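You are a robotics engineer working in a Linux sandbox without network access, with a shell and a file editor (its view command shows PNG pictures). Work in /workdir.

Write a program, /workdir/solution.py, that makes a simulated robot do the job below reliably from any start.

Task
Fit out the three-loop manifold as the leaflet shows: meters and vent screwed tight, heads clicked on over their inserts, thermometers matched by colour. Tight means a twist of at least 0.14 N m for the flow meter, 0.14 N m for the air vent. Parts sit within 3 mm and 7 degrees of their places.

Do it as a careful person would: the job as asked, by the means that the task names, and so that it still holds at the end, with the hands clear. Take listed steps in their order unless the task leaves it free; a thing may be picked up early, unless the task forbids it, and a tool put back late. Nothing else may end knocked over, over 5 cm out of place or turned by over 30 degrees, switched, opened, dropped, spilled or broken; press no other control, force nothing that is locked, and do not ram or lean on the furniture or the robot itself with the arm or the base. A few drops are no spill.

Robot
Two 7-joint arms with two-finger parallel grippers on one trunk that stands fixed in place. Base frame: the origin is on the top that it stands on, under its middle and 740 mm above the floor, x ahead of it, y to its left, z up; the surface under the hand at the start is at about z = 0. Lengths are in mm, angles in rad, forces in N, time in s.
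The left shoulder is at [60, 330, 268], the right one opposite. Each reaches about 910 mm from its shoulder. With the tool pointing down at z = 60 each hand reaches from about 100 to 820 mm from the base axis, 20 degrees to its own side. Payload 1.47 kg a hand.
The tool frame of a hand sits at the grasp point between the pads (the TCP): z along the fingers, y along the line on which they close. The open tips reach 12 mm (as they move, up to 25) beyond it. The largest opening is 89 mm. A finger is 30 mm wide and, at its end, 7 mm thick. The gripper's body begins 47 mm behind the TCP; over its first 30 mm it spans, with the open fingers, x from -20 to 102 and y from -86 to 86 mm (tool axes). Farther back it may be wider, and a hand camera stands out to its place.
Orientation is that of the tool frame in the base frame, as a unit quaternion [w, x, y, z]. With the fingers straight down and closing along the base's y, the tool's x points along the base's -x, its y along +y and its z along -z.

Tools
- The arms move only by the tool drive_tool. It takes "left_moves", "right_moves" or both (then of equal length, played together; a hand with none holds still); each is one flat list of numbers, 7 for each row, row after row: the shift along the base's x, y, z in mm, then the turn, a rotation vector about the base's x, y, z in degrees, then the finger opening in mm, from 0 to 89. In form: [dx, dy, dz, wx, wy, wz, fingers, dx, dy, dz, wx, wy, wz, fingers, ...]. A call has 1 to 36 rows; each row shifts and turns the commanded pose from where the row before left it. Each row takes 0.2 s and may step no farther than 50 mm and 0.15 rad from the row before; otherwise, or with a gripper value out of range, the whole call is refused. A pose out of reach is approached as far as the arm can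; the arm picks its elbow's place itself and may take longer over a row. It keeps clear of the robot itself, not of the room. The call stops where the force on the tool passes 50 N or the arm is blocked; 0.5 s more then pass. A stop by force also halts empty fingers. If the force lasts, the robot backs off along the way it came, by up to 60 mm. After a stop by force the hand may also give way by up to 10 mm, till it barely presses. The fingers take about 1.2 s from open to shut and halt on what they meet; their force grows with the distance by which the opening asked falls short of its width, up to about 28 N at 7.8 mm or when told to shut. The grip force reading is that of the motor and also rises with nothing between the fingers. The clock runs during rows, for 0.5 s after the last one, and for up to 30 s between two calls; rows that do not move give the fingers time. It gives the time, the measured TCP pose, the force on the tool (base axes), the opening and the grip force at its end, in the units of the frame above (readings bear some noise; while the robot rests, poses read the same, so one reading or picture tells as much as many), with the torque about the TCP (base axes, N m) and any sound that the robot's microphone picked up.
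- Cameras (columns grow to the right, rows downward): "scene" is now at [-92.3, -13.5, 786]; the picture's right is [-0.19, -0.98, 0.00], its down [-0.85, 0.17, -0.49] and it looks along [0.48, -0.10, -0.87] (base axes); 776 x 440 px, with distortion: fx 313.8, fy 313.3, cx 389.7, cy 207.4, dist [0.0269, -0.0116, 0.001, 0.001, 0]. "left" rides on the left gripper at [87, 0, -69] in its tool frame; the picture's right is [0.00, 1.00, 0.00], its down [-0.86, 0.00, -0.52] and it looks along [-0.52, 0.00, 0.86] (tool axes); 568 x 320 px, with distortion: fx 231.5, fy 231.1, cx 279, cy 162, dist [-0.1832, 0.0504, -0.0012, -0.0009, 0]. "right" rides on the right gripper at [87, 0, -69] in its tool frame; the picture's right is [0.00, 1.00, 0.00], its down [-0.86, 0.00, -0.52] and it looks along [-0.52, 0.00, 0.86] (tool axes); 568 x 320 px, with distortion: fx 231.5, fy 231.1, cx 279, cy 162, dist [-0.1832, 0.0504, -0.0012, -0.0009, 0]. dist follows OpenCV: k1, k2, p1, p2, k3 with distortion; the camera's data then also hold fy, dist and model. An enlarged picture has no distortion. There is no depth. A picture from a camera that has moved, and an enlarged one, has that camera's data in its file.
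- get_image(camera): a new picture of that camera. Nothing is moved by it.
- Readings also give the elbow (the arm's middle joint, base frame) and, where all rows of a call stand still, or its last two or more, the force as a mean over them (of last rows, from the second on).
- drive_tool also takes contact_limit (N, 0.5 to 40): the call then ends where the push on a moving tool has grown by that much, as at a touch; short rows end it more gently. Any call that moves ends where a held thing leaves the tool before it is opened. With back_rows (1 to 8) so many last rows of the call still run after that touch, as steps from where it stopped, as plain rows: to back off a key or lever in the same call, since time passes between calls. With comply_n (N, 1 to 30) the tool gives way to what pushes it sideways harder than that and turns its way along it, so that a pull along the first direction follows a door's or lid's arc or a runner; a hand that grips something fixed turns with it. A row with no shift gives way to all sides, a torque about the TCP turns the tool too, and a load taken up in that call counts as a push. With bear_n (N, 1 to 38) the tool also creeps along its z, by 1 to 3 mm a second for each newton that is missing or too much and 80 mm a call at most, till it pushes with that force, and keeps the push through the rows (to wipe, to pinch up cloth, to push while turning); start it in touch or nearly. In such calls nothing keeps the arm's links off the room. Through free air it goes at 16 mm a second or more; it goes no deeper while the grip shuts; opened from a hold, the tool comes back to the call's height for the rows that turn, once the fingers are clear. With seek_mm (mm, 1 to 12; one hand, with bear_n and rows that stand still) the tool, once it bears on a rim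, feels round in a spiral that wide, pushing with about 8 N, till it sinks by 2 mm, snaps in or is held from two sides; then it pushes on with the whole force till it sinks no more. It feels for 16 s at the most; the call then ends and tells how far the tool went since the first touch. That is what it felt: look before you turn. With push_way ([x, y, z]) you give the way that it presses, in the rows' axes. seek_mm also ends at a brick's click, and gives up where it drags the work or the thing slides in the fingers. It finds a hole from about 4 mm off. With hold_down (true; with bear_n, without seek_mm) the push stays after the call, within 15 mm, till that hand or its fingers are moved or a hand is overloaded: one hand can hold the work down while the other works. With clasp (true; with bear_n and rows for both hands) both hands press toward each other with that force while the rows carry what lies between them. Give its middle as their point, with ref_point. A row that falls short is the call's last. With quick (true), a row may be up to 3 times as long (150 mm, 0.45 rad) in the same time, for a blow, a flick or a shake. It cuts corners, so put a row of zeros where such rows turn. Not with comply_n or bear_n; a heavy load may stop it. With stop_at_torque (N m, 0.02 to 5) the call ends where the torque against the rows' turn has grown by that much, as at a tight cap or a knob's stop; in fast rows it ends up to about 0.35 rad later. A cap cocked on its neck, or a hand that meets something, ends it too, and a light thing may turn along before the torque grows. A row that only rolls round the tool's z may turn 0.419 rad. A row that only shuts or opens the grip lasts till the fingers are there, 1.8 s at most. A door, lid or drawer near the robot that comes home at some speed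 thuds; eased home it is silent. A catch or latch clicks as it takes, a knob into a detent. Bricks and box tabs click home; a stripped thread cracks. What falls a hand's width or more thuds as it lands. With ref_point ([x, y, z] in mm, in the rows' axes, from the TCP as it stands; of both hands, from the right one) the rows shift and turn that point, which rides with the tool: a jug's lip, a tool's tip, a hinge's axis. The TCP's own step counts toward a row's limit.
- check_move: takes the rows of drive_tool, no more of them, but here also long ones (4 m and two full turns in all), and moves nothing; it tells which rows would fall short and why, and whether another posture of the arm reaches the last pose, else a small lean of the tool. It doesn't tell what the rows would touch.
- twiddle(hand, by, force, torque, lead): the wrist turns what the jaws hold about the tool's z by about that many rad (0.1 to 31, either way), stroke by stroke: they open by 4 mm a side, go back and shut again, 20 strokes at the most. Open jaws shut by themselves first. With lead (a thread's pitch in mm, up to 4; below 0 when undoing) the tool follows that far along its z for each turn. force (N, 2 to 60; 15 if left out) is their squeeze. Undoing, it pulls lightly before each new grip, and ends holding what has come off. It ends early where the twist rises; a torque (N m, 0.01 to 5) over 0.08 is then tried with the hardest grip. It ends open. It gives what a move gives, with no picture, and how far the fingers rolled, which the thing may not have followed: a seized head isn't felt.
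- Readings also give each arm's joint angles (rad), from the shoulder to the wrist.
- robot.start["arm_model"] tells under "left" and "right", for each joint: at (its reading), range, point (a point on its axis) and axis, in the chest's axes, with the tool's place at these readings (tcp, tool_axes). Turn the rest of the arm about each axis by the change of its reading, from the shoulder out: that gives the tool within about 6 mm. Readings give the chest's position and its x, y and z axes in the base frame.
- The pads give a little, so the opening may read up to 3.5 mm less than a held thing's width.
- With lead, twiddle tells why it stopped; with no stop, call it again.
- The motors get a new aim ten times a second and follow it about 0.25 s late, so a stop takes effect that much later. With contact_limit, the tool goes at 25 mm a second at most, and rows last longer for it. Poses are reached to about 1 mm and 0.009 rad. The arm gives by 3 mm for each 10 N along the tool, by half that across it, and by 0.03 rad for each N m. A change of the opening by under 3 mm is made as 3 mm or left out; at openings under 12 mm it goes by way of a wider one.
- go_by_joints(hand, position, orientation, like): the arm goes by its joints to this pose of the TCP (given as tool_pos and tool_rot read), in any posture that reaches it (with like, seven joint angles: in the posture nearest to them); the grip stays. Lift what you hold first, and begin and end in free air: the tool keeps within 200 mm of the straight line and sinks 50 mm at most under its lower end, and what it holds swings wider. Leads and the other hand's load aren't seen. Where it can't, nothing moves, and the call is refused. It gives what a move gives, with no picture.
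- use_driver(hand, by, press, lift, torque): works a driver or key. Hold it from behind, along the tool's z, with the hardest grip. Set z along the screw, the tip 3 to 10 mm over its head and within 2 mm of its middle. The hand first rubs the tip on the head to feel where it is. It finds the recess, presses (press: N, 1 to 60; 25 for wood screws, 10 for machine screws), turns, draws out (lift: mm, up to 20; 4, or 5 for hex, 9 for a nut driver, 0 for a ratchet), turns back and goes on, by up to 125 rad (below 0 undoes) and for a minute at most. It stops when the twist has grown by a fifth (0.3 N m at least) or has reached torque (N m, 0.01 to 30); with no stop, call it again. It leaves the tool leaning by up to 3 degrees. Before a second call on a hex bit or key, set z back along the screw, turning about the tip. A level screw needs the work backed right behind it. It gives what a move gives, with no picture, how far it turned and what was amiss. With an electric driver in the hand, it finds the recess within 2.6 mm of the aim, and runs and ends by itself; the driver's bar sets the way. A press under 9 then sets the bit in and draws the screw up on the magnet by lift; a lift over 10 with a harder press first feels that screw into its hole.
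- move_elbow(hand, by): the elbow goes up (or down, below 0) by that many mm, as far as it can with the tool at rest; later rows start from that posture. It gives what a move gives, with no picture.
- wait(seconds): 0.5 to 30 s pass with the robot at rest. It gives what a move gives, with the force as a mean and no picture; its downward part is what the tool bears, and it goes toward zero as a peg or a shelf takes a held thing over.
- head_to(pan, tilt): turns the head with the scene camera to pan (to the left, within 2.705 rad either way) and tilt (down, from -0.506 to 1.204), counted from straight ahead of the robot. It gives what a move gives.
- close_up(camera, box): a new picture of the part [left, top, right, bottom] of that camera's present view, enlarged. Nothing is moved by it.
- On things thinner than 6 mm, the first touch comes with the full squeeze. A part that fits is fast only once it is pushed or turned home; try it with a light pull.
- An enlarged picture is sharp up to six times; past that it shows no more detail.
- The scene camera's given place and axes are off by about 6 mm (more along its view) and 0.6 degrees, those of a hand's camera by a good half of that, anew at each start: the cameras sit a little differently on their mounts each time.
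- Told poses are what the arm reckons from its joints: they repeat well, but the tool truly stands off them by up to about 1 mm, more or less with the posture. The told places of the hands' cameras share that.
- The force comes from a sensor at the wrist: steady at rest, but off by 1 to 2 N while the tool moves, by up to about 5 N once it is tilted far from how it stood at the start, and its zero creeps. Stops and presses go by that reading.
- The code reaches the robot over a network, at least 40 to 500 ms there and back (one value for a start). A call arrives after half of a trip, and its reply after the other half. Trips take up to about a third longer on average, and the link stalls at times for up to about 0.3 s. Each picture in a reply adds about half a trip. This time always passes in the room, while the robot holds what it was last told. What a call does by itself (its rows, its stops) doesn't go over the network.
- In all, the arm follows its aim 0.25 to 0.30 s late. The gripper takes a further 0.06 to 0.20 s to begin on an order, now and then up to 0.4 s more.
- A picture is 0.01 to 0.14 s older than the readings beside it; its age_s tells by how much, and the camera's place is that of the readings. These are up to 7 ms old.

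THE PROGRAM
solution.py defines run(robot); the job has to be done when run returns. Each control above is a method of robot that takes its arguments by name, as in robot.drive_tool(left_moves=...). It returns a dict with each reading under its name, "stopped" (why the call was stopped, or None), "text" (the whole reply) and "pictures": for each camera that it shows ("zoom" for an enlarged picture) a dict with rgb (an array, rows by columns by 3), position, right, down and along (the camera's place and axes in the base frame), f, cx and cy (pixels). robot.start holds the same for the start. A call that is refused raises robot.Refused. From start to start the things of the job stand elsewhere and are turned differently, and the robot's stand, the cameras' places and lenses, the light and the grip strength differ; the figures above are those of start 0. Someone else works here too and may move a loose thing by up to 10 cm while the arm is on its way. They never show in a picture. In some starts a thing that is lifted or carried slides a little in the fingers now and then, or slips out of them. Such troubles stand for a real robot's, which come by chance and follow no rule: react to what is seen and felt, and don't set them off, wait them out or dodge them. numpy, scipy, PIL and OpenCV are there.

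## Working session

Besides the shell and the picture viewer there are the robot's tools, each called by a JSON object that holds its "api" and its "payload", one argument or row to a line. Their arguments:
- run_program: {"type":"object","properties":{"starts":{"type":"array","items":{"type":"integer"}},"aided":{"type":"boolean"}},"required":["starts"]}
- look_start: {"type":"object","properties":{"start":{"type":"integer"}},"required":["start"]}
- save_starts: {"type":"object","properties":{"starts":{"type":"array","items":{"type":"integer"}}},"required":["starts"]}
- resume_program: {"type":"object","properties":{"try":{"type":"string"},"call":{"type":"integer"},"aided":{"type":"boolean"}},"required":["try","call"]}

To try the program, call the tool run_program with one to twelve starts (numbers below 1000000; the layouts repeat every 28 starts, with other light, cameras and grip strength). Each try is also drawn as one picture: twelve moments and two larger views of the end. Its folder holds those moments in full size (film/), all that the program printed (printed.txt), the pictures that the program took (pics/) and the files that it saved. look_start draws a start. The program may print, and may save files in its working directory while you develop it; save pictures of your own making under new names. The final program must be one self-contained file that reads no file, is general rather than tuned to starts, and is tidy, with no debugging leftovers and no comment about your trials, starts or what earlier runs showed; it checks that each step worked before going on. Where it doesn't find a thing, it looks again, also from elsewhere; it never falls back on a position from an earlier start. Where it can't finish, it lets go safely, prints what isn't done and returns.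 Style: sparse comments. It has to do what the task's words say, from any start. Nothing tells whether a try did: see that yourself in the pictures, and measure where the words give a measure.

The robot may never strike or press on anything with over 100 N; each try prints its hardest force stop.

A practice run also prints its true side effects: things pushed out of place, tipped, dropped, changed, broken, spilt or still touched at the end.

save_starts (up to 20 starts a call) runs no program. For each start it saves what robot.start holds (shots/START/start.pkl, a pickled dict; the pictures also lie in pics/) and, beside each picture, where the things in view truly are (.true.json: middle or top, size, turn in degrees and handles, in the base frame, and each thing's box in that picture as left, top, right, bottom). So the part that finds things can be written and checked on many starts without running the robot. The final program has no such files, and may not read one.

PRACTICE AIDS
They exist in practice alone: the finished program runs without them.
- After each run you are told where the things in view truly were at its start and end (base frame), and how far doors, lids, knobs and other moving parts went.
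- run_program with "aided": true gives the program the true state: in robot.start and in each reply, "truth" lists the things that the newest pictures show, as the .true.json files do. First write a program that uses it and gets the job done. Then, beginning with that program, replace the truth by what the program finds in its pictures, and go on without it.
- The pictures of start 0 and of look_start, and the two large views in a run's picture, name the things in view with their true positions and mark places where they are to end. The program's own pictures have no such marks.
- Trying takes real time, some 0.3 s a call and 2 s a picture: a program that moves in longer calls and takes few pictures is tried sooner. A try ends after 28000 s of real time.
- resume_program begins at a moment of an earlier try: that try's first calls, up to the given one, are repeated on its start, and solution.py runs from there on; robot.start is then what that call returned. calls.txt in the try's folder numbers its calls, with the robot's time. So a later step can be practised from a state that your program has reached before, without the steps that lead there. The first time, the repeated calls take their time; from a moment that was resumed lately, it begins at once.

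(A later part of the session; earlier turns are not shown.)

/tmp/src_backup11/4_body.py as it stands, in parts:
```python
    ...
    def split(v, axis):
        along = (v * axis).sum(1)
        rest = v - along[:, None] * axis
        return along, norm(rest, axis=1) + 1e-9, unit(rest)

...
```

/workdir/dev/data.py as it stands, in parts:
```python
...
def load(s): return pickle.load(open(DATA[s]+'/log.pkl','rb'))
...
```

View /workdir/runs/043_start579/film.png

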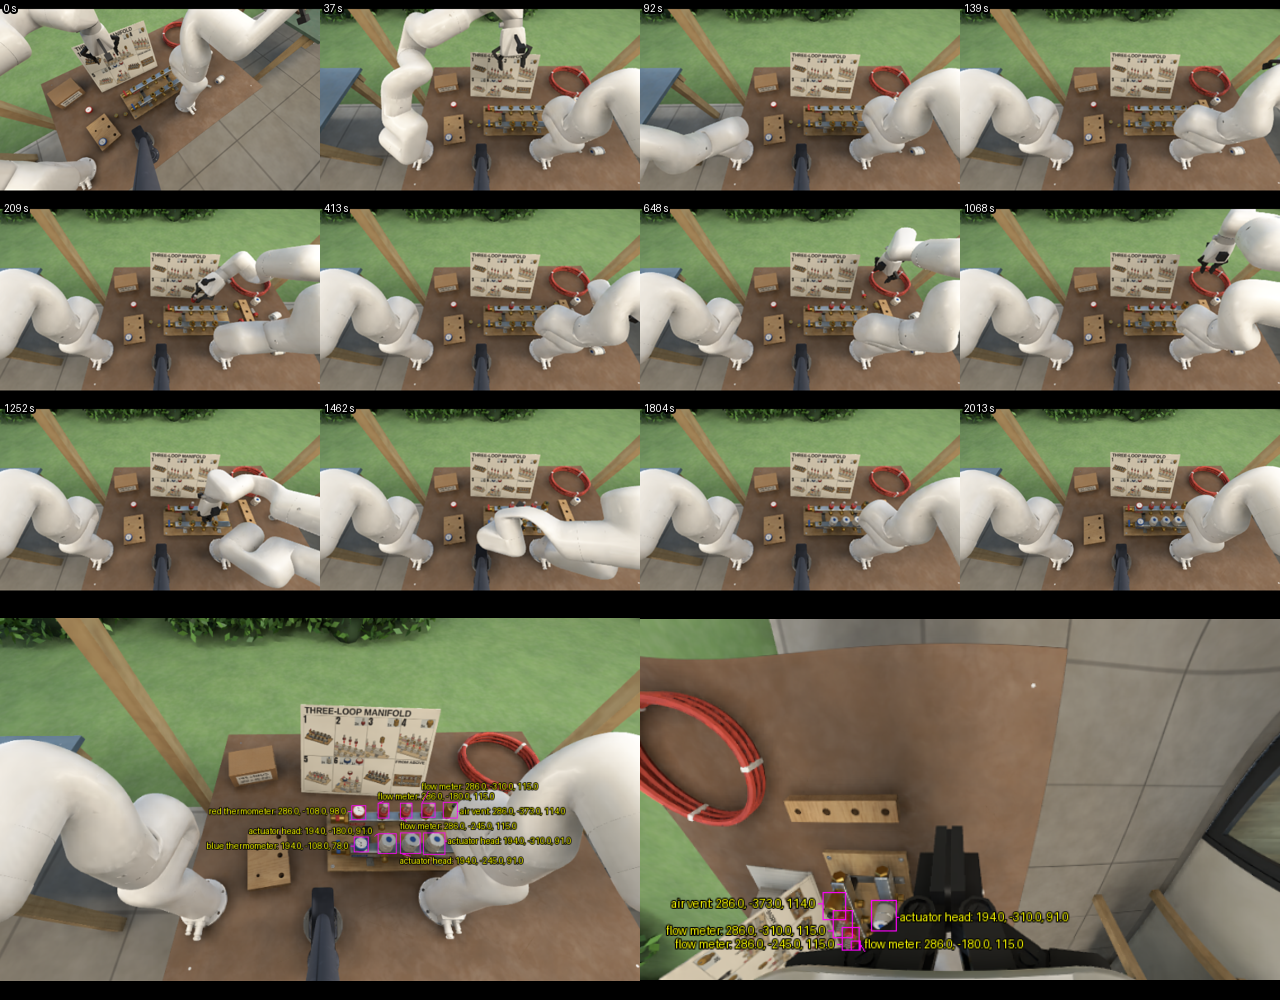

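View /workdir/runs/043_start580/film.png

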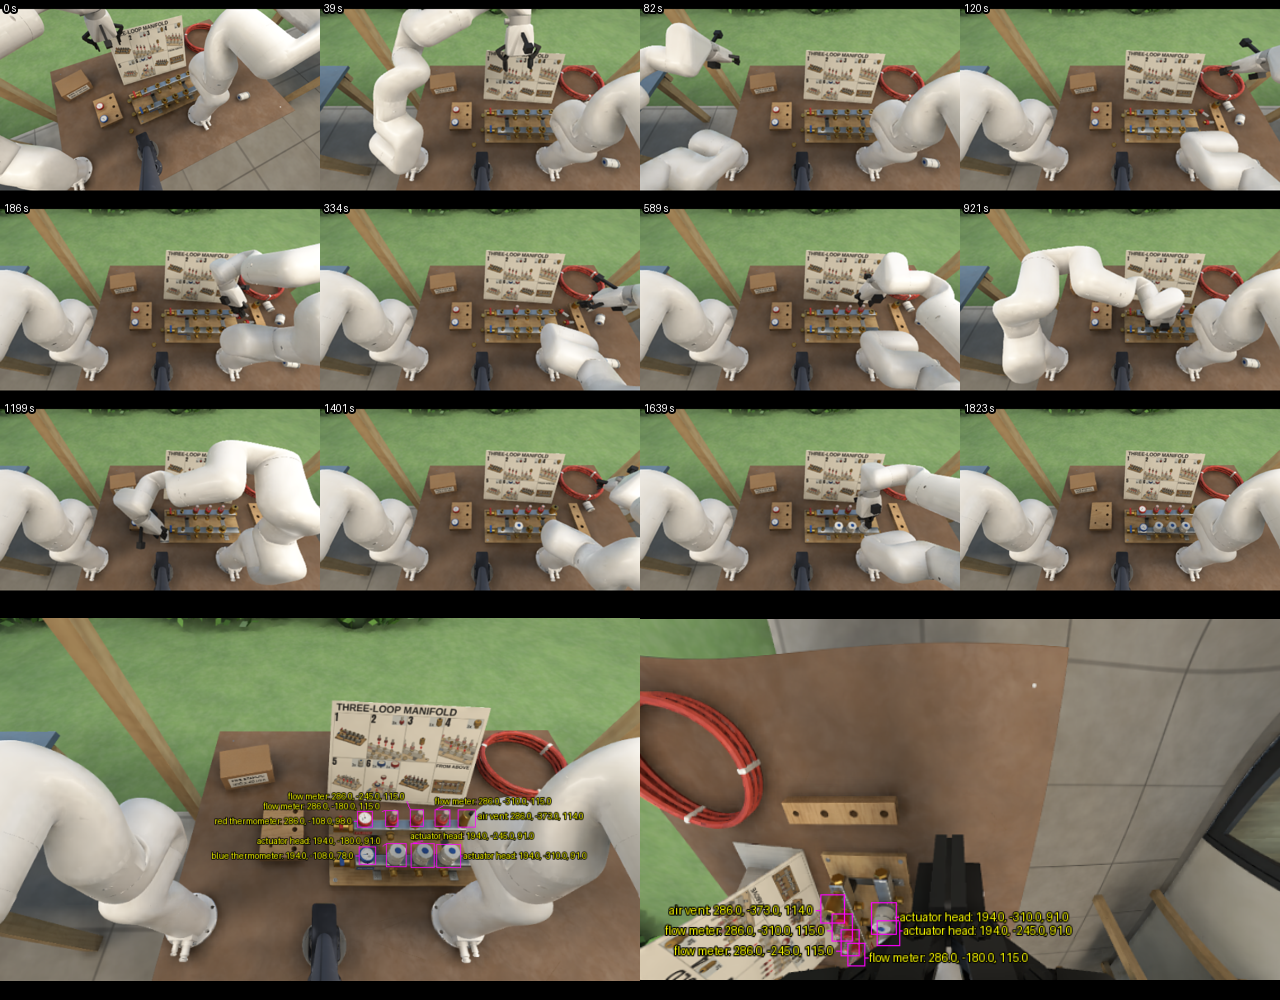

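{"api": "run_program", "payload": {
  "starts": [584,585,586,587]
}}

```text
start 584: the program ran to its end; ended at 2267 s after 1365 calls; force stops 0; side effects: none; picture: runs/044_start584/film.png
truly, at the start (base frame, mm): valve insert middle [290.0, 464.0, 27.0], turned -90.0 degrees; valve insert middle [403.0, 513.0, 15.0], turned -71.0 degrees; red thermometer middle [254.0, 632.0, 18.0], turned 78.0 degrees; actuator head middle [380.0, -275.0, 20.0], turned 100.0 degrees; flow meter middle [172.0, -104.0, 13.0], turned -21.0 degrees; actuator head middle [292.0, -296.0, 20.0], turned 0.0 degrees; flow meter middle [269.0, -180.0, 13.0], turned -134.0 degrees; actuator head middle [172.0, -338.0, 20.0], turned -63.0 degrees; flow meter middle [303.0, -131.0, 45.0], turned -80.0 degrees; air vent middle [348.0, -73.0, 28.0], turned 87.0 degrees; pipe coil middle [590.0, -300.0, 24.0], turned -90.0 degrees; valve holder middle [290.0, 500.0, 12.0], turned -90.0 degrees; manifold leaflet middle [548.0, 199.0, 133.0], turned -98.0 degrees; staple carton middle [570.0, 600.0, 35.0], turned -78.0 degrees; meter holder middle [275.0, -136.0, 12.0], turned -80.0 degrees
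truly, at the end (base frame, mm): valve insert middle [290.0, 464.0, 27.0], turned -90.0 degrees; valve insert middle [403.0, 513.0, 15.0], turned -71.0 degrees; red thermometer middle [254.0, 632.0, 18.0], turned 78.0 degrees; actuator head middle [380.0, -275.0, 20.0], turned 100.0 degrees; flow meter middle [336.0, 170.0, 115.0], turned 36.0 degrees; actuator head middle [292.0, -296.0, 20.0], turned 0.0 degrees; flow meter middle [336.0, 40.0, 115.0], turned 16.0 degrees; actuator head middle [172.0, -338.0, 20.0], turned -63.0 degrees; flow meter middle [336.0, 105.0, 115.0], turned -123.0 degrees; air vent middle [330.0, 81.0, 28.0], turned 48.0 degrees
flow meter: the fingers shut to 0 mm, not on the part as planned
air vent: it is not in its port
air vent: no air vent is to be found
air vent: no air vent is to be found
air vent: no air vent is to be found
air vent: no air vent is to be found
air vent: no air vent is to be found
Stopped: the air vent could not be fitted
Not done: air vent, valve insert, valve insert, valve insert, actuator head, actuator head, actuator head, red thermometer, blue thermometer

start 585: the program ran to its end; ended at 2007 s after 914 calls; force stops 0; side effects: none; picture: runs/044_start585/film.png
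truly, at the start (base frame, mm): valve insert middle [261.0, 372.0, 15.0], turned 90.0 degrees; valve insert middle [324.0, 360.0, 15.0], turned -102.0 degrees; red thermometer middle [323.0, 550.0, 22.0], turned -65.0 degrees; actuator head middle [398.0, -269.0, 20.0], turned -139.0 degrees; flow meter middle [252.0, -89.0, 14.0], turned -90.0 degrees; actuator head middle [312.0, -310.0, 20.0], turned 93.0 degrees; flow meter middle [317.0, -110.0, 14.0], turned -20.0 degrees; actuator head middle [82.0, -209.0, 20.0], turned -12.0 degrees; flow meter middle [324.0, -185.0, 45.0], turned -93.0 degrees; air vent middle [363.0, -103.0, 16.0], turned -118.0 degrees; valve holder middle [308.0, 510.0, 12.0], turned -65.0 degrees; manifold leaflet middle [604.0, 64.0, 133.0], turned -94.0 degrees; staple carton middle [570.0, 600.0, 35.0], turned -78.0 degrees; meter holder middle [296.0, -183.0, 12.0], turned -93.0 degrees
truly, at the end (base frame, mm): valve insert middle [244.0, 40.0, 80.0], turned -135.0 degrees; valve insert middle [244.0, 105.0, 80.0], turned 180.0 degrees; blue thermometer middle [244.0, 242.0, 78.0], turned 178.0 degrees; red thermometer middle [336.0, 242.0, 98.0], turned -147.0 degrees; actuator head middle [244.0, 105.0, 91.0], turned 73.0 degrees; flow meter middle [336.0, 40.0, 115.0], turned -10.0 degrees; actuator head middle [244.0, 170.0, 91.0], turned 15.0 degrees; flow meter middle [336.0, 170.0, 115.0], turned 6.0 degrees; actuator head middle [244.0, 40.0, 91.0], turned -2.0 degrees; flow meter middle [336.0, 105.0, 115.0], turned -26.0 degrees; air vent middle [336.0, -23.0, 114.0], turned -60.0 degrees
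actuator head: the right arm cannot come down at [ 117. -217.   33.]
blue thermometer: the fingers shut to 0 mm, not on the part as planned
The manifold is fitted out.

start 586: the program ran to its end; ended at 1860 s after 795 calls; force stops 0; side effects: none; picture: runs/044_start586/film.png
truly, at the start (base frame, mm): valve insert middle [142.0, 63.0, 15.0], turned 120.0 degrees; valve insert middle [230.0, 69.0, 15.0], turned 92.0 degrees; valve insert middle [342.0, 99.0, 15.0], turned 142.0 degrees; blue thermometer middle [89.0, 182.0, 18.0], turned -113.0 degrees; red thermometer middle [380.0, 224.0, 18.0], turned 126.0 degrees; actuator head middle [341.0, -651.0, 20.0], turned 9.0 degrees; flow meter middle [94.0, -535.0, 14.0], turned 89.0 degrees; actuator head middle [190.0, -660.0, 20.0], turned 167.0 degrees; flow meter middle [241.0, -463.0, 14.0], turned -162.0 degrees; actuator head middle [11.0, -612.0, 20.0], turned 17.0 degrees; flow meter middle [324.0, -596.0, 14.0], turned -75.0 degrees; air vent middle [355.0, -498.0, 16.0], turned -173.0 degrees; manifold leaflet middle [573.0, -164.0, 133.0], turned -97.0 degrees; valve holder middle [240.0, 150.0, 12.0], turned -90.0 degrees; meter holder middle [260.0, -545.0, 12.0], turned -90.0 degrees
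truly, at the end (base frame, mm): valve insert middle [194.0, -245.0, 80.0], turned 7.0 degrees; valve insert middle [194.0, -310.0, 80.0], turned 143.0 degrees; blue thermometer middle [194.0, -108.0, 78.0], turned 93.0 degrees; red thermometer middle [286.0, -108.0, 98.0], turned 31.0 degrees; actuator head middle [194.0, -310.0, 91.0], turned -1.0 degrees; flow meter middle [286.0, -180.0, 115.0], turned 7.0 degrees; actuator head middle [194.0, -180.0, 91.0], turned 120.0 degrees; flow meter middle [286.0, -245.0, 115.0], turned 6.0 degrees; actuator head middle [194.0, -245.0, 91.0], turned 77.0 degrees; flow meter middle [286.0, -310.0, 115.0], turned 12.0 degrees; air vent middle [286.0, -373.0, 114.0], turned -67.0 degrees
The manifold is fitted out.

start 587: the program ran to its end; ended at 1754 s after 800 calls; force stops 1, the hardest at 50 N; side effects: none; picture: runs/044_start587/film.png
truly, at the start (base frame, mm): valve insert middle [334.0, 80.0, 27.0], turned -89.0 degrees; valve insert middle [394.0, 81.0, 27.0], turned -89.0 degrees; valve insert middle [396.0, 210.0, 15.0], turned 158.0 degrees; blue thermometer middle [180.0, 183.0, 18.0], turned -156.0 degrees; red thermometer middle [367.0, 356.0, 18.0], turned -170.0 degrees; actuator head middle [410.0, -591.0, 20.0], turned 63.0 degrees; flow meter middle [176.0, -546.0, 14.0], turned -119.0 degrees; actuator head middle [325.0, -566.0, 20.0], turned 133.0 degrees; flow meter middle [297.0, -414.0, 14.0], turned 15.0 degrees; actuator head middle [175.0, -653.0, 20.0], turned 80.0 degrees; flow meter middle [377.0, -415.0, 14.0], turned 164.0 degrees; air vent middle [453.0, -411.0, 16.0], turned -137.0 degrees; valve holder middle [394.0, 117.0, 12.0], turned -89.0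 degrees; manifold leaflet middle [624.0, -222.0, 133.0], turned -91.0 degrees; staple carton middle [570.0, 300.0, 35.0], turned -78.0 degrees
truly, at the end (base frame, mm): valve insert middle [244.0, -195.0, 80.0], turned 143.0 degrees; valve insert middle [244.0, -260.0, 80.0], turned -106.0 degrees; valve insert middle [244.0, -130.0, 80.0], turned 130.0 degrees; blue thermometer middle [244.0, -58.0, 78.0], turned -65.0 degrees; red thermometer middle [336.0, -58.0, 98.0], turned 85.0 degrees; actuator head middle [244.0, -130.0, 91.0], turned 120.0 degrees; flow meter middle [336.0, -260.0, 115.0], turned -34.0 degrees; actuator head middle [244.0, -195.0, 91.0], turned -86.0 degrees; flow meter middle [336.0, -195.0, 115.0], turned -30.0 degrees; actuator head middle [244.0, -260.0, 91.0], turned -71.0 degrees; flow meter middle [336.0, -130.0, 115.0], turned 38.0 degrees; air vent middle [336.0, -323.0, 114.0], turned -26.0 degrees
actuator head: it is no longer where it was
The manifold is fitted out.
```

```bash
cd /workdir; python3 - <<'E'
import json,glob,re
d='runs/044_start584/pics/'
fs=sorted(glob.glob(d+'*_zoom.json'),key=lambda f:int(re.findall(r'(\d+)_zoom',f)[0]))
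for f in fs[20:75]:
    j=json.load(open(f)); print(f.split('/')[-1][:-10],j['position'],[round(a,2) for a in j['along']],round(j['f']))
E
grep -nE "twiddle|wait" runs/044_start584/calls.txt
```

```text
123 [247.8, -140.3, 166.9] [-0.59, 0.28, -0.76] 440
129 [247.3, -140.8, 167.4] [-0.59, 0.29, -0.75] 328
153 [125.2, -73.0, 314.0] [0.0, -0.0, -1.0] 526
157 [21.8, -39.4, 282.4] [0.36, -0.12, -0.93] 506
172 [124.1, -73.3, 223.5] [-0.26, 0.26, -0.93] 478
178 [124.9, -73.1, 223.5] [-0.26, 0.26, -0.93] 368
187 [449.4, 236.9, 153.2] [-0.8, -0.47, -0.37] 368
224 [304.8, -132.8, 345.9] [0.0, 0.01, -1.0] 528
228 [257.2, -33.7, 313.8] [0.16, -0.34, -0.93] 506
243 [327.1, -214.6, 179.3] [-0.14, 0.51, -0.85] 417
249 [326.8, -215.1, 179.1] [-0.14, 0.51, -0.85] 338
255 [293.1, 29.3, 231.7] [0.26, 0.45, -0.86] 338
289 [270.4, -181.3, 312.6] [0.0, 0.0, -1.0] 526
293 [245.8, -75.3, 281.8] [0.09, -0.36, -0.93] 507
308 [236.1, -277.7, 179.8] [0.17, 0.51, -0.84] 530
337 [99.2, -73.5, 313.2] [-0.0, -0.0, -1.0] 525
341 [-8.5, -85.4, 282.5] [0.37, 0.04, -0.93] 507
348 [100.5, 30.0, 134.2] [-0.01, -0.86, -0.52] 371
358 [100.2, -73.8, 313.8] [0.0, 0.0, -1.0] 525
361 [49.8, 22.7, 283.0] [0.18, -0.33, -0.93] 506
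365 [103.9, -150.9, 313.1] [0.0, -0.0, -1.0] 527
368 [18.7, -84.8, 280.8] [0.3, -0.23, -0.93] 505
374 [106.0, -130.3, 218.7] [-0.06, -0.53, -0.85] 455
379 [106.6, -131.9, 218.6] [-0.06, -0.53, -0.85] 349
387 [424.8, -48.9, 148.5] [-0.66, 0.65, -0.37] 349
416 [349.1, -73.3, 327.4] [0.0, -0.0, -1.0] 526
419 [456.5, -57.9, 297.8] [-0.37, -0.05, -0.93] 509
434 [359.9, -158.4, 176.0] [-0.07, 0.52, -0.85] 454
461 [100.4, -99.2, 316.1] [0.0, 0.0, -1.0] 527
465 [-7.7, -104.0, 284.8] [0.38, 0.02, -0.93] 506
472 [104.2, 25.4, 134.5] [-0.01, -0.86, -0.51] 428
478 [103.9, 25.7, 134.9] [-0.01, -0.86, -0.52] 384
484 [348.3, -31.5, 280.4] [-0.28, 0.17, -0.94] 397
502 [464.8, -42.6, 390.3] [-0.34, 0.06, -0.94] 429
505 [403.7, -47.8, 391.9] [-0.29, 0.18, -0.94] 430
508 [373.5, -30.3, 389.8] [-0.31, 0.14, -0.94] 430
511 [390.7, -13.6, 392.4] [-0.33, 0.09, -0.94] 431
515 [407.4, 14.4, 391.4] [-0.34, 0.03, -0.94] 430
518 [468.1, -78.3, 342.0] [-0.53, 0.23, -0.82] 428
521 [398.9, 48.8, 391.6] [-0.34, -0.04, -0.94] 430
524 [551.0, -114.0, 390.8] [-0.25, 0.24, -0.94] 430
535 [194.2, -8.3, 391.7] [0.34, -0.03, -0.94] 429
538 [535.2, -72.8, 343.2] [-0.5, 0.28, -0.82] 430
542 [256.8, -114.4, 392.2] [-0.05, 0.34, -0.94] 430
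545 [339.1, -133.1, 391.7] [-0.24, 0.25, -0.94] 430
555 [555.0, -192.8, 390.9] [-0.34, 0.02, -0.94] 430
558 [295.8, -143.9, 390.1] [-0.34, -0.05, -0.94] 429
561 [676.4, -19.1, 391.8] [-0.29, -0.17, -0.94] 430
572 [497.7, 103.7, 392.1] [-0.3, 0.16, -0.94] 430
575 [490.4, 111.3, 391.6] [-0.33, 0.1, -0.94] 429
579 [481.9, 70.0, 391.9] [-0.27, 0.21, -0.94] 430
583 [329.4, 16.2, 392.5] [0.31, 0.13, -0.94] 430
586 [23.8, 84.1, 391.7] [0.32, 0.13, -0.94] 430
589 [235.3, 57.5, 392.9] [0.05, 0.34, -0.94] 430
593 [376.4, 127.3, 392.0] [-0.33, 0.09, -0.94] 429
171:171 366.2 s twiddle
172:172 387.6 s twiddle
231:231 555.4 s twiddle
232:232 577.6 s twiddle
357:357 880.5 s twiddle
358:358 904.7 s twiddle
```

```bash
cd /workdir; cat src/9_bench.py; cat src/7_find.py
```

```text
# ---------------------------------------------------------------- keeping track of the table

UNSEEN = [box((120, 800), (-800, 800), (0, 150)), box((430, 800), (-520, 520), (0, 265))]
TABLE_CELLS = grid(np.arange(0, 561, 35), np.arange(-770, 771, 35), [15])
CREDIBLE = 0.45


@dataclass(eq=False)
class Port:
    """A place on the manifold, with the part that stands in it."""
    kind: Kind
    mouth: np.ndarray
    part: Part = None
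    is_done: bool = False

    def foot(self, depth):
        return self.mouth - depth * Z

    def fill(self, depth):
        self.part = Part(self.kind, self.foot(depth), Z)


class Bench:
    """What is known of the things on the table, and the ways to look for them."""

    def __init__(self, robot):
        self.link = Link(robot)
        self.manifold, self.clutter = [], UNSEEN
        self.holders, self.parts, self.ports = [], [], []
        self.overview, self.span, self.last_seen = None, None, {}
        self.arms = [Arm(self.link, hand, self.obstacles) for hand in HANDS]
        self.arms[0].other, self.arms[1].other = self.arms[::-1]

    def fixtures(self):
        """All that is known to be neither wood nor a loose part."""
        fitted = [shape for port in self.ports if port.part for shape in port.part.shapes]
        return self.manifold[1:] + self.clutter + fitted

    def obstacles(self, *but):
        loose = [shape for part in self.parts for shape in part.shapes]
        shapes = self.manifold[:1] + self.fixtures() + self.holders + loose
        return [shape for shape in shapes if not any(shape in part.shapes for part in but)]

    def cores(self, but):
        """The obstacles without the berth that is given to those that yield to a touch."""
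        gives = {shape: 4 for part in self.parts for shape in part.shapes}
        gives |= dict.fromkeys(self.holders, 1.5) | dict.fromkeys(self.clutter, 11)
        return [shape.shrunk(gives.get(shape, 0)) for shape in self.obstacles(but)]

    def is_wanted(self, kind):
        return any(port.kind is kind and not port.is_done for port in self.ports)

    def arms_for(self, point):
        """The arms that may reach a point, the nearer one first."""
        arms = sorted(self.arms, key=lambda arm: norm(arm.shoulder - point))
        return [arm for arm in arms if norm(arm.shoulder - point) < 820]

    def look(self, arm, point, reach, half_height, slants, bearings=None, away=()):
        if bearings is None:
            bearings = np.arange(-180, 180, 45) + DICE.uniform(0, 45)
        arm.aim(point, reach, slants, bearings, away)
        arm.grip(WIDEST)
        view = arm.view(point, half_height)
        view.blinds.append(rod(arm.shoulder, link_frames(arm.hand, arm.joints)[3][0], 70))
        return view

    def scan(self, arm, cells, first, slants):
        """Gives views that together show these cells of the table, beginning near a point."""
        while len(cells) > 1:
            seed = cells[norm(cells - first, axis=1).argmin()]
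            point = cells[norm(cells - seed, axis=1) < 190].mean(0)
            try:
                view = self.look(arm, point, 400, 135, slants)
            except Trouble:
                cells = cells[(norm(cells - point, axis=1) > 60) & (norm(cells - seed, axis=1) > 40)]
                continue
            tried = norm(cells - point, axis=1) < max(50, norm(cells - point, axis=1).min() + 1)
            cells = cells[~tried & ~self.in_sight(view, cells)]
            yield view

    def in_sight(self, view, points):
        blinds = view.blinds + self.fixtures() + TRUNK
        return view.shows(view.project(points), 22) & ~hidden(blinds, points, view.eye, 0, 8, view.eye[2], 60)

    def cells(self):
        """The cells of the table on which a part may lie."""
        return TABLE_CELLS[distance(self.clutter + TRUNK, TABLE_CELLS, 10) > 5]

    def find_manifold(self):
        """A first place for the manifold from the head's camera; notes what stands round it."""
        height, width = self.link.robot.start["pictures"]["scene"]["rgb"].shape[:2]
        for pan, tilt in ((0.0, 0.98), (0.35, 1.1), (-0.35, 1.1)):
            self.link.call("head_to", pan=pan, tilt=tilt)
            reply = self.link.call("close_up", camera="scene", box=[0, 0, width, height])
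            view = View(next(iter(reply["pictures"].values())), "scene", np.ones(3), np.zeros(6))
            view.balance(table_gain(view, grid(np.arange(60, 450, 15), np.arange(-450, 450, 15), [0]),
                                    self.arms[0].links + self.arms[1].links + TRUNK))
            with suppress(Trouble):
                p, R = spot_manifold(view)
                self.overview, self.clutter = view, spot_clutter(view)
                self.manifold = [shape.moved(p, R) for shape in manifold_shapes()]
                return p, R
        raise Trouble("the manifold and its leaflet are not to be seen")

    def view_ports(self, arm, middle):
        """Views of the empty manifold from all round, which also show how the camera sits on the hand."""
        views = []
        for bearing, reach, slants in ((-125, 290, (0, 22)), (-45, 220, (22, 35)), (45, 220, (0, 22)),
                                       (125, 290, (22, 35))):
            for spread in (0, 25, 50):
                with suppress(Trouble):
                    views.append(self.look(arm, middle, reach, 100, slants, (bearing - spread, bearing + spread)))
                    break
        return views

    def take_stock(self):
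        """Finds the manifold, the holders and the parts."""
        for arm in self.arms * 2:
            with suppress(Trouble):
                arm.park()
        p, R = self.find_manifold()
        cells = self.cells()
        cells = cells[(np.abs(cells[:, 1] - p[1]) < 620) & (distance(self.manifold[:1], cells, 10) > 3.1)]
        close, wide = [], {}
        for arm in self.arms:
            close += self.view_ports(arm, p + R @ vec(0, 10, 85))
            own = cells[((cells[:, 1] - p[1]) * arm.side > 150) & (cells[:, 0] > 20) & (cells[:, 0] < 500)]
            wide[arm] = list(self.scan(arm, own, p, (0, 20, 35)))
            gains = [table_gain(view, own * (1, 1, 0), self.fixtures() + TRUNK) for view in wide[arm]]
            arm.gain = np.nanmedian(gains, 0)
        spotted = p
        p, R, mounts = fit_manifold(close, p, R)
        self.manifold = [shape.moved(p, R) for shape in manifold_shapes()]
        self.clutter = [shape.moved(p - spotted, np.eye(3)) for shape in self.clutter]
        self.ports = [Port(kind, p + R @ mouth) for kind, mouth in PORTS]
        for arm, views in wide.items():
            arm.mount = mounts[arm.hand]
            for view in views:
                view.remount(arm.mount)
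                view.balance(arm.gain)
        for half in HOLDERS:
            known = self.obstacles() + TRUNK
            found = [find_holder(half, views, known) for views in wide.values()]
            score, holder = max(found, key=lambda choice: choice[0])
            if score > 0.3:
                self.holders.append(holder)
        for views in wide.values():
            self.note(views)
        ys = [shape.centre[1] for shape in self.holders + self.manifold + TRUNK]
        ys += [part.middle[1] for part in self.parts if part.score > CREDIBLE]
        self.span = min(ys) + 40, max(ys) - 40

    def note(self, views, near=None):
        """Takes in the parts that these views show; gives them."""
        found = find_parts(views, self.fixtures() + TRUNK, self.holders + self.manifold[:1], near)
        found = [part for part in found if distance(self.clutter + TRUNK, part.middle, 10) > 0]
        for old in list(self.parts):
            same = [new for new in found if norm(new.middle - old.middle) < (28 if new.kind is old.kind else 14)]
            for new in same:
                new.failures = old.failures
            if same and same[0].sightings < 2 and same[0].score < min(0.5, old.score):
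                found.remove(same[0])
            elif same or (near and norm((old.middle - near[0])[:2]) < 70
                          and all(self.in_sight(view, old.middle[None])[0] for view in views)):
                self.parts.remove(old)
        self.parts += found
        return found

    def inspect(self, point):
        """Takes a close look at a place from two sides; gives the parts that are there."""
        for arm in self.arms_for(point):
            with suppress(Trouble):
                views = [self.look(arm, point, 300, 85, (0, 20, 35))]
                views.append(self.look(arm, point, 290, 85, (22, 35, 0, 48), away=[views[0].eye]))
                break
        else:
            raise Trouble(f"no camera can be aimed at {point.round()}")
        for k, holder in enumerate(self.holders):
            if holder.distance(point[None])[0] < 70:
                known = [shape for shape in self.obstacles() + TRUNK if shape is not holder]
                score, found = find_holder(holder.half, views, known, holder)
                if score > 0.4:
                    self.holders[k] = found
        return self.note(views, (point, 110))

    def search(self, kind):
        """Looks over the table until a part of this kind turns up, first where one was last seen."""
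        first = self.last_seen.get(kind, self.manifold[0].centre)
        cells = self.cells()
        slants = (0, 20, 35) if DICE.random() < 0.5 else (20, 35, 0)
        for radius in (140, 330, 2000):
            inside = norm((cells - first)[:, :2], axis=1) < radius
            ring, cells = cells[inside], cells[~inside]
            for arm in self.arms_for(first * (1, 1, 0)) if radius < 2000 else self.arms:
                own = ring[ring[:, 1] * arm.side >= 0] if radius > 140 else ring
                for view in self.scan(arm, own, first, slants):
                    if any(part.kind is kind and part.score > 0.4 for part in self.note([view])):
                        return

    def promise(self, part):
        """How good a choice a part is to be taken next."""
        room = distance(self.obstacles(part) + TRUNK, part.middle, 60)
        return room + 300 * min(part.score, 0.55) - 40 * part.failures

    def check(self, guess, least=CREDIBLE):
        """The part at a guess, freshly measured, or None."""
        found = []
        with suppress(Trouble):
            found = self.inspect(np.minimum(guess.middle, (np.inf, np.inf, 45)))
        found = [part for part in found if part.kind is guess.kind and part.score > least
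                 and part.sightings and norm((part.middle - guess.middle)[:2]) < 45]
        if guess in self.parts:
            self.parts.remove(guess)
        if guess.score > CREDIBLE:
            self.last_seen[guess.kind] = guess.middle
        return min(found, key=lambda part: norm(part.middle - guess.middle), default=None)

    def locate(self, kind):
        """A loose part of this kind, freshly measured."""
        for attempt in range(6):
            guesses = [part for part in self.parts if part.kind is kind]
            if not any(guess.score > 0.4 for guess in guesses) and (attempt or not guesses):
                self.search(kind)
                guesses = [part for part in self.parts if part.kind is kind]
            if not guesses:
                break
            part = self.check(max(guesses, key=self.promise), CREDIBLE - 0.02 * attempt)
            if part:
                return part
        raise Impasse(f"no {kind.name} is to be found")

    def free_spots(self, arm, part):
        """Places on the bare table, near a part and handy for this arm, at which it can be put down."""
        spots = grid(np.arange(100, 430, 25), np.arange(*self.span, 25), [20])
        room = distance(self.obstacles(part) + TRUNK, spots, 110)
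        bare = self.overview.share(TABLE, spots[:, None] + grid((-45, 0, 45), (-45, 0, 45), [-20])).mean(1)
        stretch = np.maximum(np.abs(norm((spots - arm.shoulder)[:, :2], axis=1) - 380) - 70, 0)
        cost = 0.002 * norm(spots - part.middle, axis=1) - 0.02 * room + 5 * (room < 60) + 0.008 * stretch - bare
        cost += 0.3 * DICE.random(len(spots)) - 0.006 * distance(self.clutter, spots, 170)
        chosen = []
        for k in np.argsort(cost):
            if len(chosen) < (6 if room[k] > 60 else 2) and all(norm(spots[k] - other) > 90 for other in chosen):
                chosen.append(spots[k])
        return np.array(chosen)


# ---------------------------------------------------------------- finding loose things

LOOKALIKES = {RED: (METER, RED_DIAL), BLUE: (BLUE_DIAL, HEAD), PALE: (HEAD, METER), BRASS: (VENT, INSERT)}


def silhouette(view, shapes, margin=0.0):
    """The pixels that these shapes cover."""
    mask = np.zeros(view.raw.shape[:2], np.uint8)
    angles = np.linspace(0, 2 * np.pi, 20, endpoint=False)
    rings = np.vstack([np.stack([np.cos(angles), np.sin(angles), 0 * angles + z], 1) for z in (-1, 1)])
    for shape in shapes:
        corners = rings if shape.is_round else grid((-1, 1), (-1, 1), (-1, 1))
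        points = shape.centre + (corners * (shape.half + margin)) @ shape.R.T
        points = np.linspace(points, points[::-1], 5).reshape(-1, 3)
        points = points[(points - view.eye) @ view.R[:, 2] > 15]
        if len(points) > 2:
            cv2.fillConvexPoly(mask, cv2.convexHull(view.project(points).round().astype(np.int32)), 1)
    return mask.astype(bool)


class Evidence:
    """For each pixel of a view and each colour: how much it speaks for a new part of that colour there."""

    def __init__(self, view, known):
        self.view = view
        self.grain = view.f / max(view.eye[2] - 15, 60)
        self.votes = 2 * view.maps[:DARK + 1] - 1
        self.votes[DARK] *= 0.3
        side = int(70 * self.grain)
        wide = cv2.morphologyEx(np.uint8(view.maps[PALE] > 0.4), cv2.MORPH_OPEN, np.ones((side, side), np.uint8))
        self.votes[PALE][cv2.dilate(wide, np.ones((5, 5), np.uint8)) > 0] = -0.1
        _, patches, boxes, _ = cv2.connectedComponentsWithStats(np.uint8(view.maps[RED] > 0.4))
        self.votes[RED][(patches > 0) & (boxes[:, 2:4].max(1) > 100 * self.grain)[patches]] = -0.1
        mask = silhouette(view, known, 1.5)
        self.votes[:, mask] = 0.25 * self.votes[:, mask] - 0.15
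        self.blind = silhouette(view, view.blinds, 1.5)
        self.votes[:, self.blind] = 0

    def explain(self, part):
        self.votes[:, silhouette(self.view, part.shapes, 1.0)] = -0.1

    def blobs(self, colour):
        """Patches of a colour that nothing explains: area, middle and spread, in mm on the table."""
        _, _, boxes, middles = cv2.connectedComponentsWithStats(np.uint8(self.votes[colour] > 0.3))
        least = 350 if colour == PALE else 60
        return [(box[4] / self.grain ** 2, middle, max(box[2:4]) / self.grain)
                for box, middle in zip(boxes[1:], middles[1:]) if box[4] > least * self.grain ** 2]

    def weigh(self, body, middles, axes):
        """For each pose of the body: the area that speaks for it less that against it, and the area in sight."""
        view, (points, colours, areas) = self.view, body.sprites
        toward = unit(view.eye - middles)
        along = np.clip((toward * axes).sum(1), -1, 1)
        k = np.round(np.arccos(along) / np.pi * 24).astype(int)
        side = unit(toward - along[:, None] * axes + 1e-6)
        frames = np.stack([side, np.cross(axes, side), axes], 1) @ view.R
        centres = (middles - view.eye) @ view.R
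        seen = centres[:, None] + points[k] @ frames
        uv = view.centre + view.f * seen[..., :2] / np.maximum(seen[..., 2:], 20)
        u, v = np.moveaxis(np.clip(uv.round(), 0, view.size - 1).astype(int), -1, 0)
        shown = view.shows(uv) & ~self.blind[v, u]
        area = areas[k] * ((view.eye[2] - 15) / np.maximum(view.eye[2] - middles[:, 2], 60)) ** 2
        return area * (self.votes[colours[k], v, u] * shown).mean(1), area * shown.mean(1)


def guess_poses(kind, colour, witnesses, view, uv, size, supports):
    """Ways in which a part may lie round a pixel of a view: the best of each way to rest, and one free of rest."""
    body = kind.body
    gaps = [shape.distance(view.on_level(uv, 20)[None] * (1, 1, 0) + shape.centre * Z)[0] for shape in supports]
    tops = [2 * shape.half[2] for shape, gap in zip(supports, gaps) if gap < 8]
    rests = [(tilt, level) for tilt in kind.tilts for level in [0] + tops]
    rests += [(0, top - kind.sunk) for top in tops if top > 20 and kind.sunk]
    count = len(rests) + 1
    key = body.sprites[0][np.isin(body.sprites[1], (colour, GLASS if colour == PALE else colour)), 2].mean()
    scale = view.scale(view.on_level(uv, 20))

    # A guess is the pixel of the colour's middle, the azimuth, the tilt and the level underneath.
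    guesses = np.zeros((count, 260, 5))
    guesses[..., :2] = uv + scale * DICE.normal(0, 1, (count, 260, 2)) * DICE.uniform(1, 0.22 * size, (count, 260, 1))
    guesses[..., 2] = DICE.uniform(0, 2 * np.pi, (count, 260))
    guesses[:-1, :, 3:] = (np.array(rests) * (np.pi / 180, 1))[:, None]
    guesses[-1, :, 3:] = np.stack([DICE.normal(np.pi / 2, 0.25, 260), DICE.uniform(0, 25, 260)], 1)
    freedom = np.tile(vec(0.7 * scale, 0.7 * scale, 0.07, 0, 0), (count, 1, 1))
    freedom[-1, :, 3:] = 0.06, 1.5
    for scatter in (3.0, 1.8, 1.0, 0.5, 0):
        flat = guesses.reshape(-1, 5)
        axes = heading(flat[:, 2], flat[:, 3]).T
        heights = np.abs(flat[:, 4]) + body.rest_height(axes[:, 2])
        middles = view.on_level(flat[:, :2], (heights + key * axes[:, 2])[:, None]) - key * axes
        score = sum(witness.weigh(body, middles, axes)[0] for witness in witnesses).reshape(count, -1)
        order = np.argsort(-score, axis=1)[:, :int(2 + 3 * scatter)]
        guesses = np.take_along_axis(guesses, np.tile(order, 60)[:, :100, None], 1)
        guesses[:, 2:] += scatter * freedom * DICE.normal(0, 1, guesses[:, 2:].shape)
    best = order[:, 0] + np.arange(count) * score.shape[1]
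    return [Part(kind, middles[k] - axes[k] * body.length / 2, axes[k], score.flat[k], at_rest=k != best[-1])
            for k in best]


def refine(part, views, blinds):
    """Fits the part's edges to the views; a part at rest keeps its height and tilt."""
    middle, half = part.middle, Z * part.kind.body.length / 2
    R = spin(2, np.arctan2(part.axis[1], part.axis[0])) @ spin(1, angle_of(part.axis, Z))

    def pose_of(x):
        turned = R @ turn(vec(*x[3:], 0))
        return middle + x[:3] - turned @ half, turned

    sigma = vec(3, 3, 0.2, 0.01 + 0.15 * norm(part.axis[:2]), 0.01) if part.at_rest else vec(3, 3, 4, 0.15, 0.15)
    fit = fit_edges(part.kind.body, views, pose_of, np.zeros(5), sigma, (3.0, 1.5), blinds=blinds)
    p, R = pose_of(fit.x)
    return Part(part.kind, p, R[:, 2], fit.support, at_rest=part.at_rest)


def band_contrast(head, views):
    """How much darker the place of a head's grey band is than the same place at its other end."""
    total = 0.0
    for view in views:
        toward = unit(view.eye - head.middle)
        side = toward - head.axis * (toward @ head.axis)
        around = [turn(head.axis * angle) @ unit(side) * 20 for angle in np.linspace(-0.7, 0.7, 7)]
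        points = head.middle + np.array(around) + vec(-23, -21.5, -20, 20, 21.5, 23)[:, None, None] * head.axis
        uv = view.project(points)
        if view.shows(uv).all() and not hidden(view.blinds, points.reshape(-1, 3), view.eye, 0, 1, 400, 80).any():
            light = np.log(sample(view.image[..., 1], uv))
            total += (light[3:].mean() - light[:3].mean()) * norm(side)
    return total


def identify(colour, witnesses, view, uv, size, blinds, supports):
    """The part that best explains a patch of colour, if any does."""
    views = [witness.view for witness in witnesses]
    guesses = [guess for kind in LOOKALIKES[colour]
               for guess in guess_poses(kind, colour, witnesses, view, uv, size, supports)]
    guesses.sort(key=lambda guess: -guess.score)
    best, most = None, 0
    for guess in guesses[:5]:
        if guess.score < max(0.6 * guesses[0].score, 60):
            break
        if guess.kind is HEAD and abs(guess.axis[2]) < 0.5 and band_contrast(guess, views) < 0:
            guess.p, guess.axis = guess.p + guess.axis * HEAD.body.length, -guess.axis
        part = refine(guess, views, blinds)
        body = part.kind.body
        votes, area = np.array([witness.weigh(body, part.middle[None], part.axis[None])
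                                for witness in witnesses])[:, :, 0].T
        whole = body.sprites[2].min()
        part.sightings = int((area > 0.6 * whole).sum())
        merit = votes.sum() * part.score * (1.0 if part.at_rest else 0.88)
        if votes.sum() > 0.25 * max(area.sum(), whole) and part.score > 0.32 and merit > most:
            best, most = part, merit
    return best


def find_parts(views, known, supports, near=None):
    """The loose parts in the views. near is a point and how far from it to search."""
    witnesses = [Evidence(view, known) for view in views]
    found = []
    for colour in LOOKALIKES:
        tried = []
        for _ in range(24):
            blobs = [(area, witness.view.on_level(uv, 20), witness.view, uv, size)
                     for witness in witnesses for area, uv, size in witness.blobs(colour) if size < 170]
            blobs = [blob for blob in blobs if all(norm(blob[1] - spot) > 10 for spot in tried)
                     and (near is None or norm((blob[1] - near[0])[:2]) < near[1])]
            if not blobs:
                break
            _, spot, view, uv, size = max(blobs, key=lambda blob: blob[0])
            tried.append(spot)
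            present = [witness for witness in witnesses if witness.view.shows(witness.view.project(spot), -15)]
            blinds = known + supports + [shape for other in found for shape in other.shapes]
            part = identify(colour, present, view, uv, size, blinds, supports)
            if part:
                found.append(part)
                for witness in witnesses:
                    witness.explain(part)
    return found


def find_holder(half, views, known, before=None):
    """The best match for a wooden holder of this half size, and its shape. It leans to the place it had before."""
    cell = 3.0
    centre = np.mean([view.on_level(view.centre, 0) for view in views], 0) if before is None else before.centre
    spans = (140, 160) if before is None else (85, 85)
    xs, ys = (centre[k] + cell * np.arange(-span, span + 1) for k, span in enumerate(spans))
    points = grid(xs, ys, [2 * half[2]])
    votes, count = np.zeros(len(points)), np.full(len(points), 0.3)
    for view in views:
        uv = view.project(points)
        u, v = np.clip(uv.round(), 0, view.size - 1).astype(int).T
        shown = view.shows(uv) & ~silhouette(view, view.blinds + known, 1.5)[v, u]
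        votes += shown * (view.maps[WOOD][v, u] - view.maps[TABLE][v, u])
        count += shown
    votes = (votes / count).reshape(len(xs), len(ys))
    reach = int((norm(half[:2]) + 16) / cell)
    ticks = cell * np.arange(-reach, reach + 1)
    offsets = grid(xs[reach:-reach], ys[reach:-reach]) - centre[:2]
    start = 0.0 if before is None else rotvec(before.R)[2]
    best = (-np.inf,)
    for angle in rad(np.arange(-90, 90, 3)):
        R = spin(2, start + angle)
        edge = (np.abs(grid(ticks, ticks, [0]) @ R) - half)[:, :2].max(1).reshape(len(ticks), -1)
        kernel = np.clip(-edge / cell, -1, 1) * (0.4 + 0.6 * (edge > -15)) * (edge < 15)
        score = correlate(votes, kernel / np.abs(kernel).sum()).ravel()
        if before is not None:
            score = score - 0.0002 * norm(offsets, axis=1) - 0.02 * abs(angle)
        if score.max() > best[0]:
            best = score.max(), vec(*centre[:2] + offsets[score.argmax()], half[2]), R
    score, p, R = best
    fit = fit_edges(Rectangle(half, WOOD), views, lambda x: (p + vec(*x[:2], 0), R @ spin(2, x[2])), np.zeros(3),
                    vec(3, 3, 0.03), (4.0, 2.0), blinds=known)
    return score, Shape(p + vec(*fit.x[:2], 0), R @ spin(2, fit.x[2]), half)
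```

```bash
cd /workdir; python3 - <<'E'
import cv2,json,numpy as np,glob
d='runs/044_start584/pics/'
ims=[]
for n in (461,472,478,484,502,505,511,515,521):
    im=cv2.imread(f'{d}{n}_zoom.png')
    im=cv2.resize(im,(500,282)); cv2.putText(im,str(n),(5,20),0,0.7,(0,255,0),2); ims.append(im)
cv2.imwrite('/tmp/m.png',np.vstack([np.hstack(ims[i:i+3]) for i in (0,3,6)]))
E
sed -n 405,445p runs/044_start584/calls.txt | tr '\n' ';'
```

```text
405 1001.5 s drive_tool;406 1001.7 s check_move;407 1006.0 s drive_tool;408 1007.2 s go_by_joints;409 1011.3 s drive_tool;410 1011.4 s close_up;411 1011.7 s check_move;412 1013.6 s drive_tool;413 1015.0 s go_by_joints;414 1015.1 s close_up;415 1018.0 s drive_tool;416 1018.5 s check_move;417 1021.9 s drive_tool;418 1023.4 s go_by_joints;419 1024.8 s drive_tool;420 1025.0 s check_move;421 1025.1 s close_up;422 1026.1 s drive_tool;423 1032.2 s drive_tool;424 1033.4 s drive_tool;425 1037.3 s drive_tool;426 1037.5 s close_up;427 1038.6 s check_move;428 1044.8 s drive_tool;429 1046.3 s go_by_joints;430 1046.4 s check_move;431 1048.7 s drive_tool;432 1048.8 s close_up;433 1050.0 s drive_tool;434 1053.9 s drive_tool;435 1055.2 s drive_tool;436 1056.2 s drive_tool;437 1059.5 s drive_tool;438 1061.1 s drive_tool;439 1061.4 s check_move;440 1062.9 s drive_tool;441 1067.8 s drive_tool;442 1069.1 s go_by_joints;443 1069.2 s check_move;444 1070.5 s drive_tool;445 1074.8 s drive_tool;
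```

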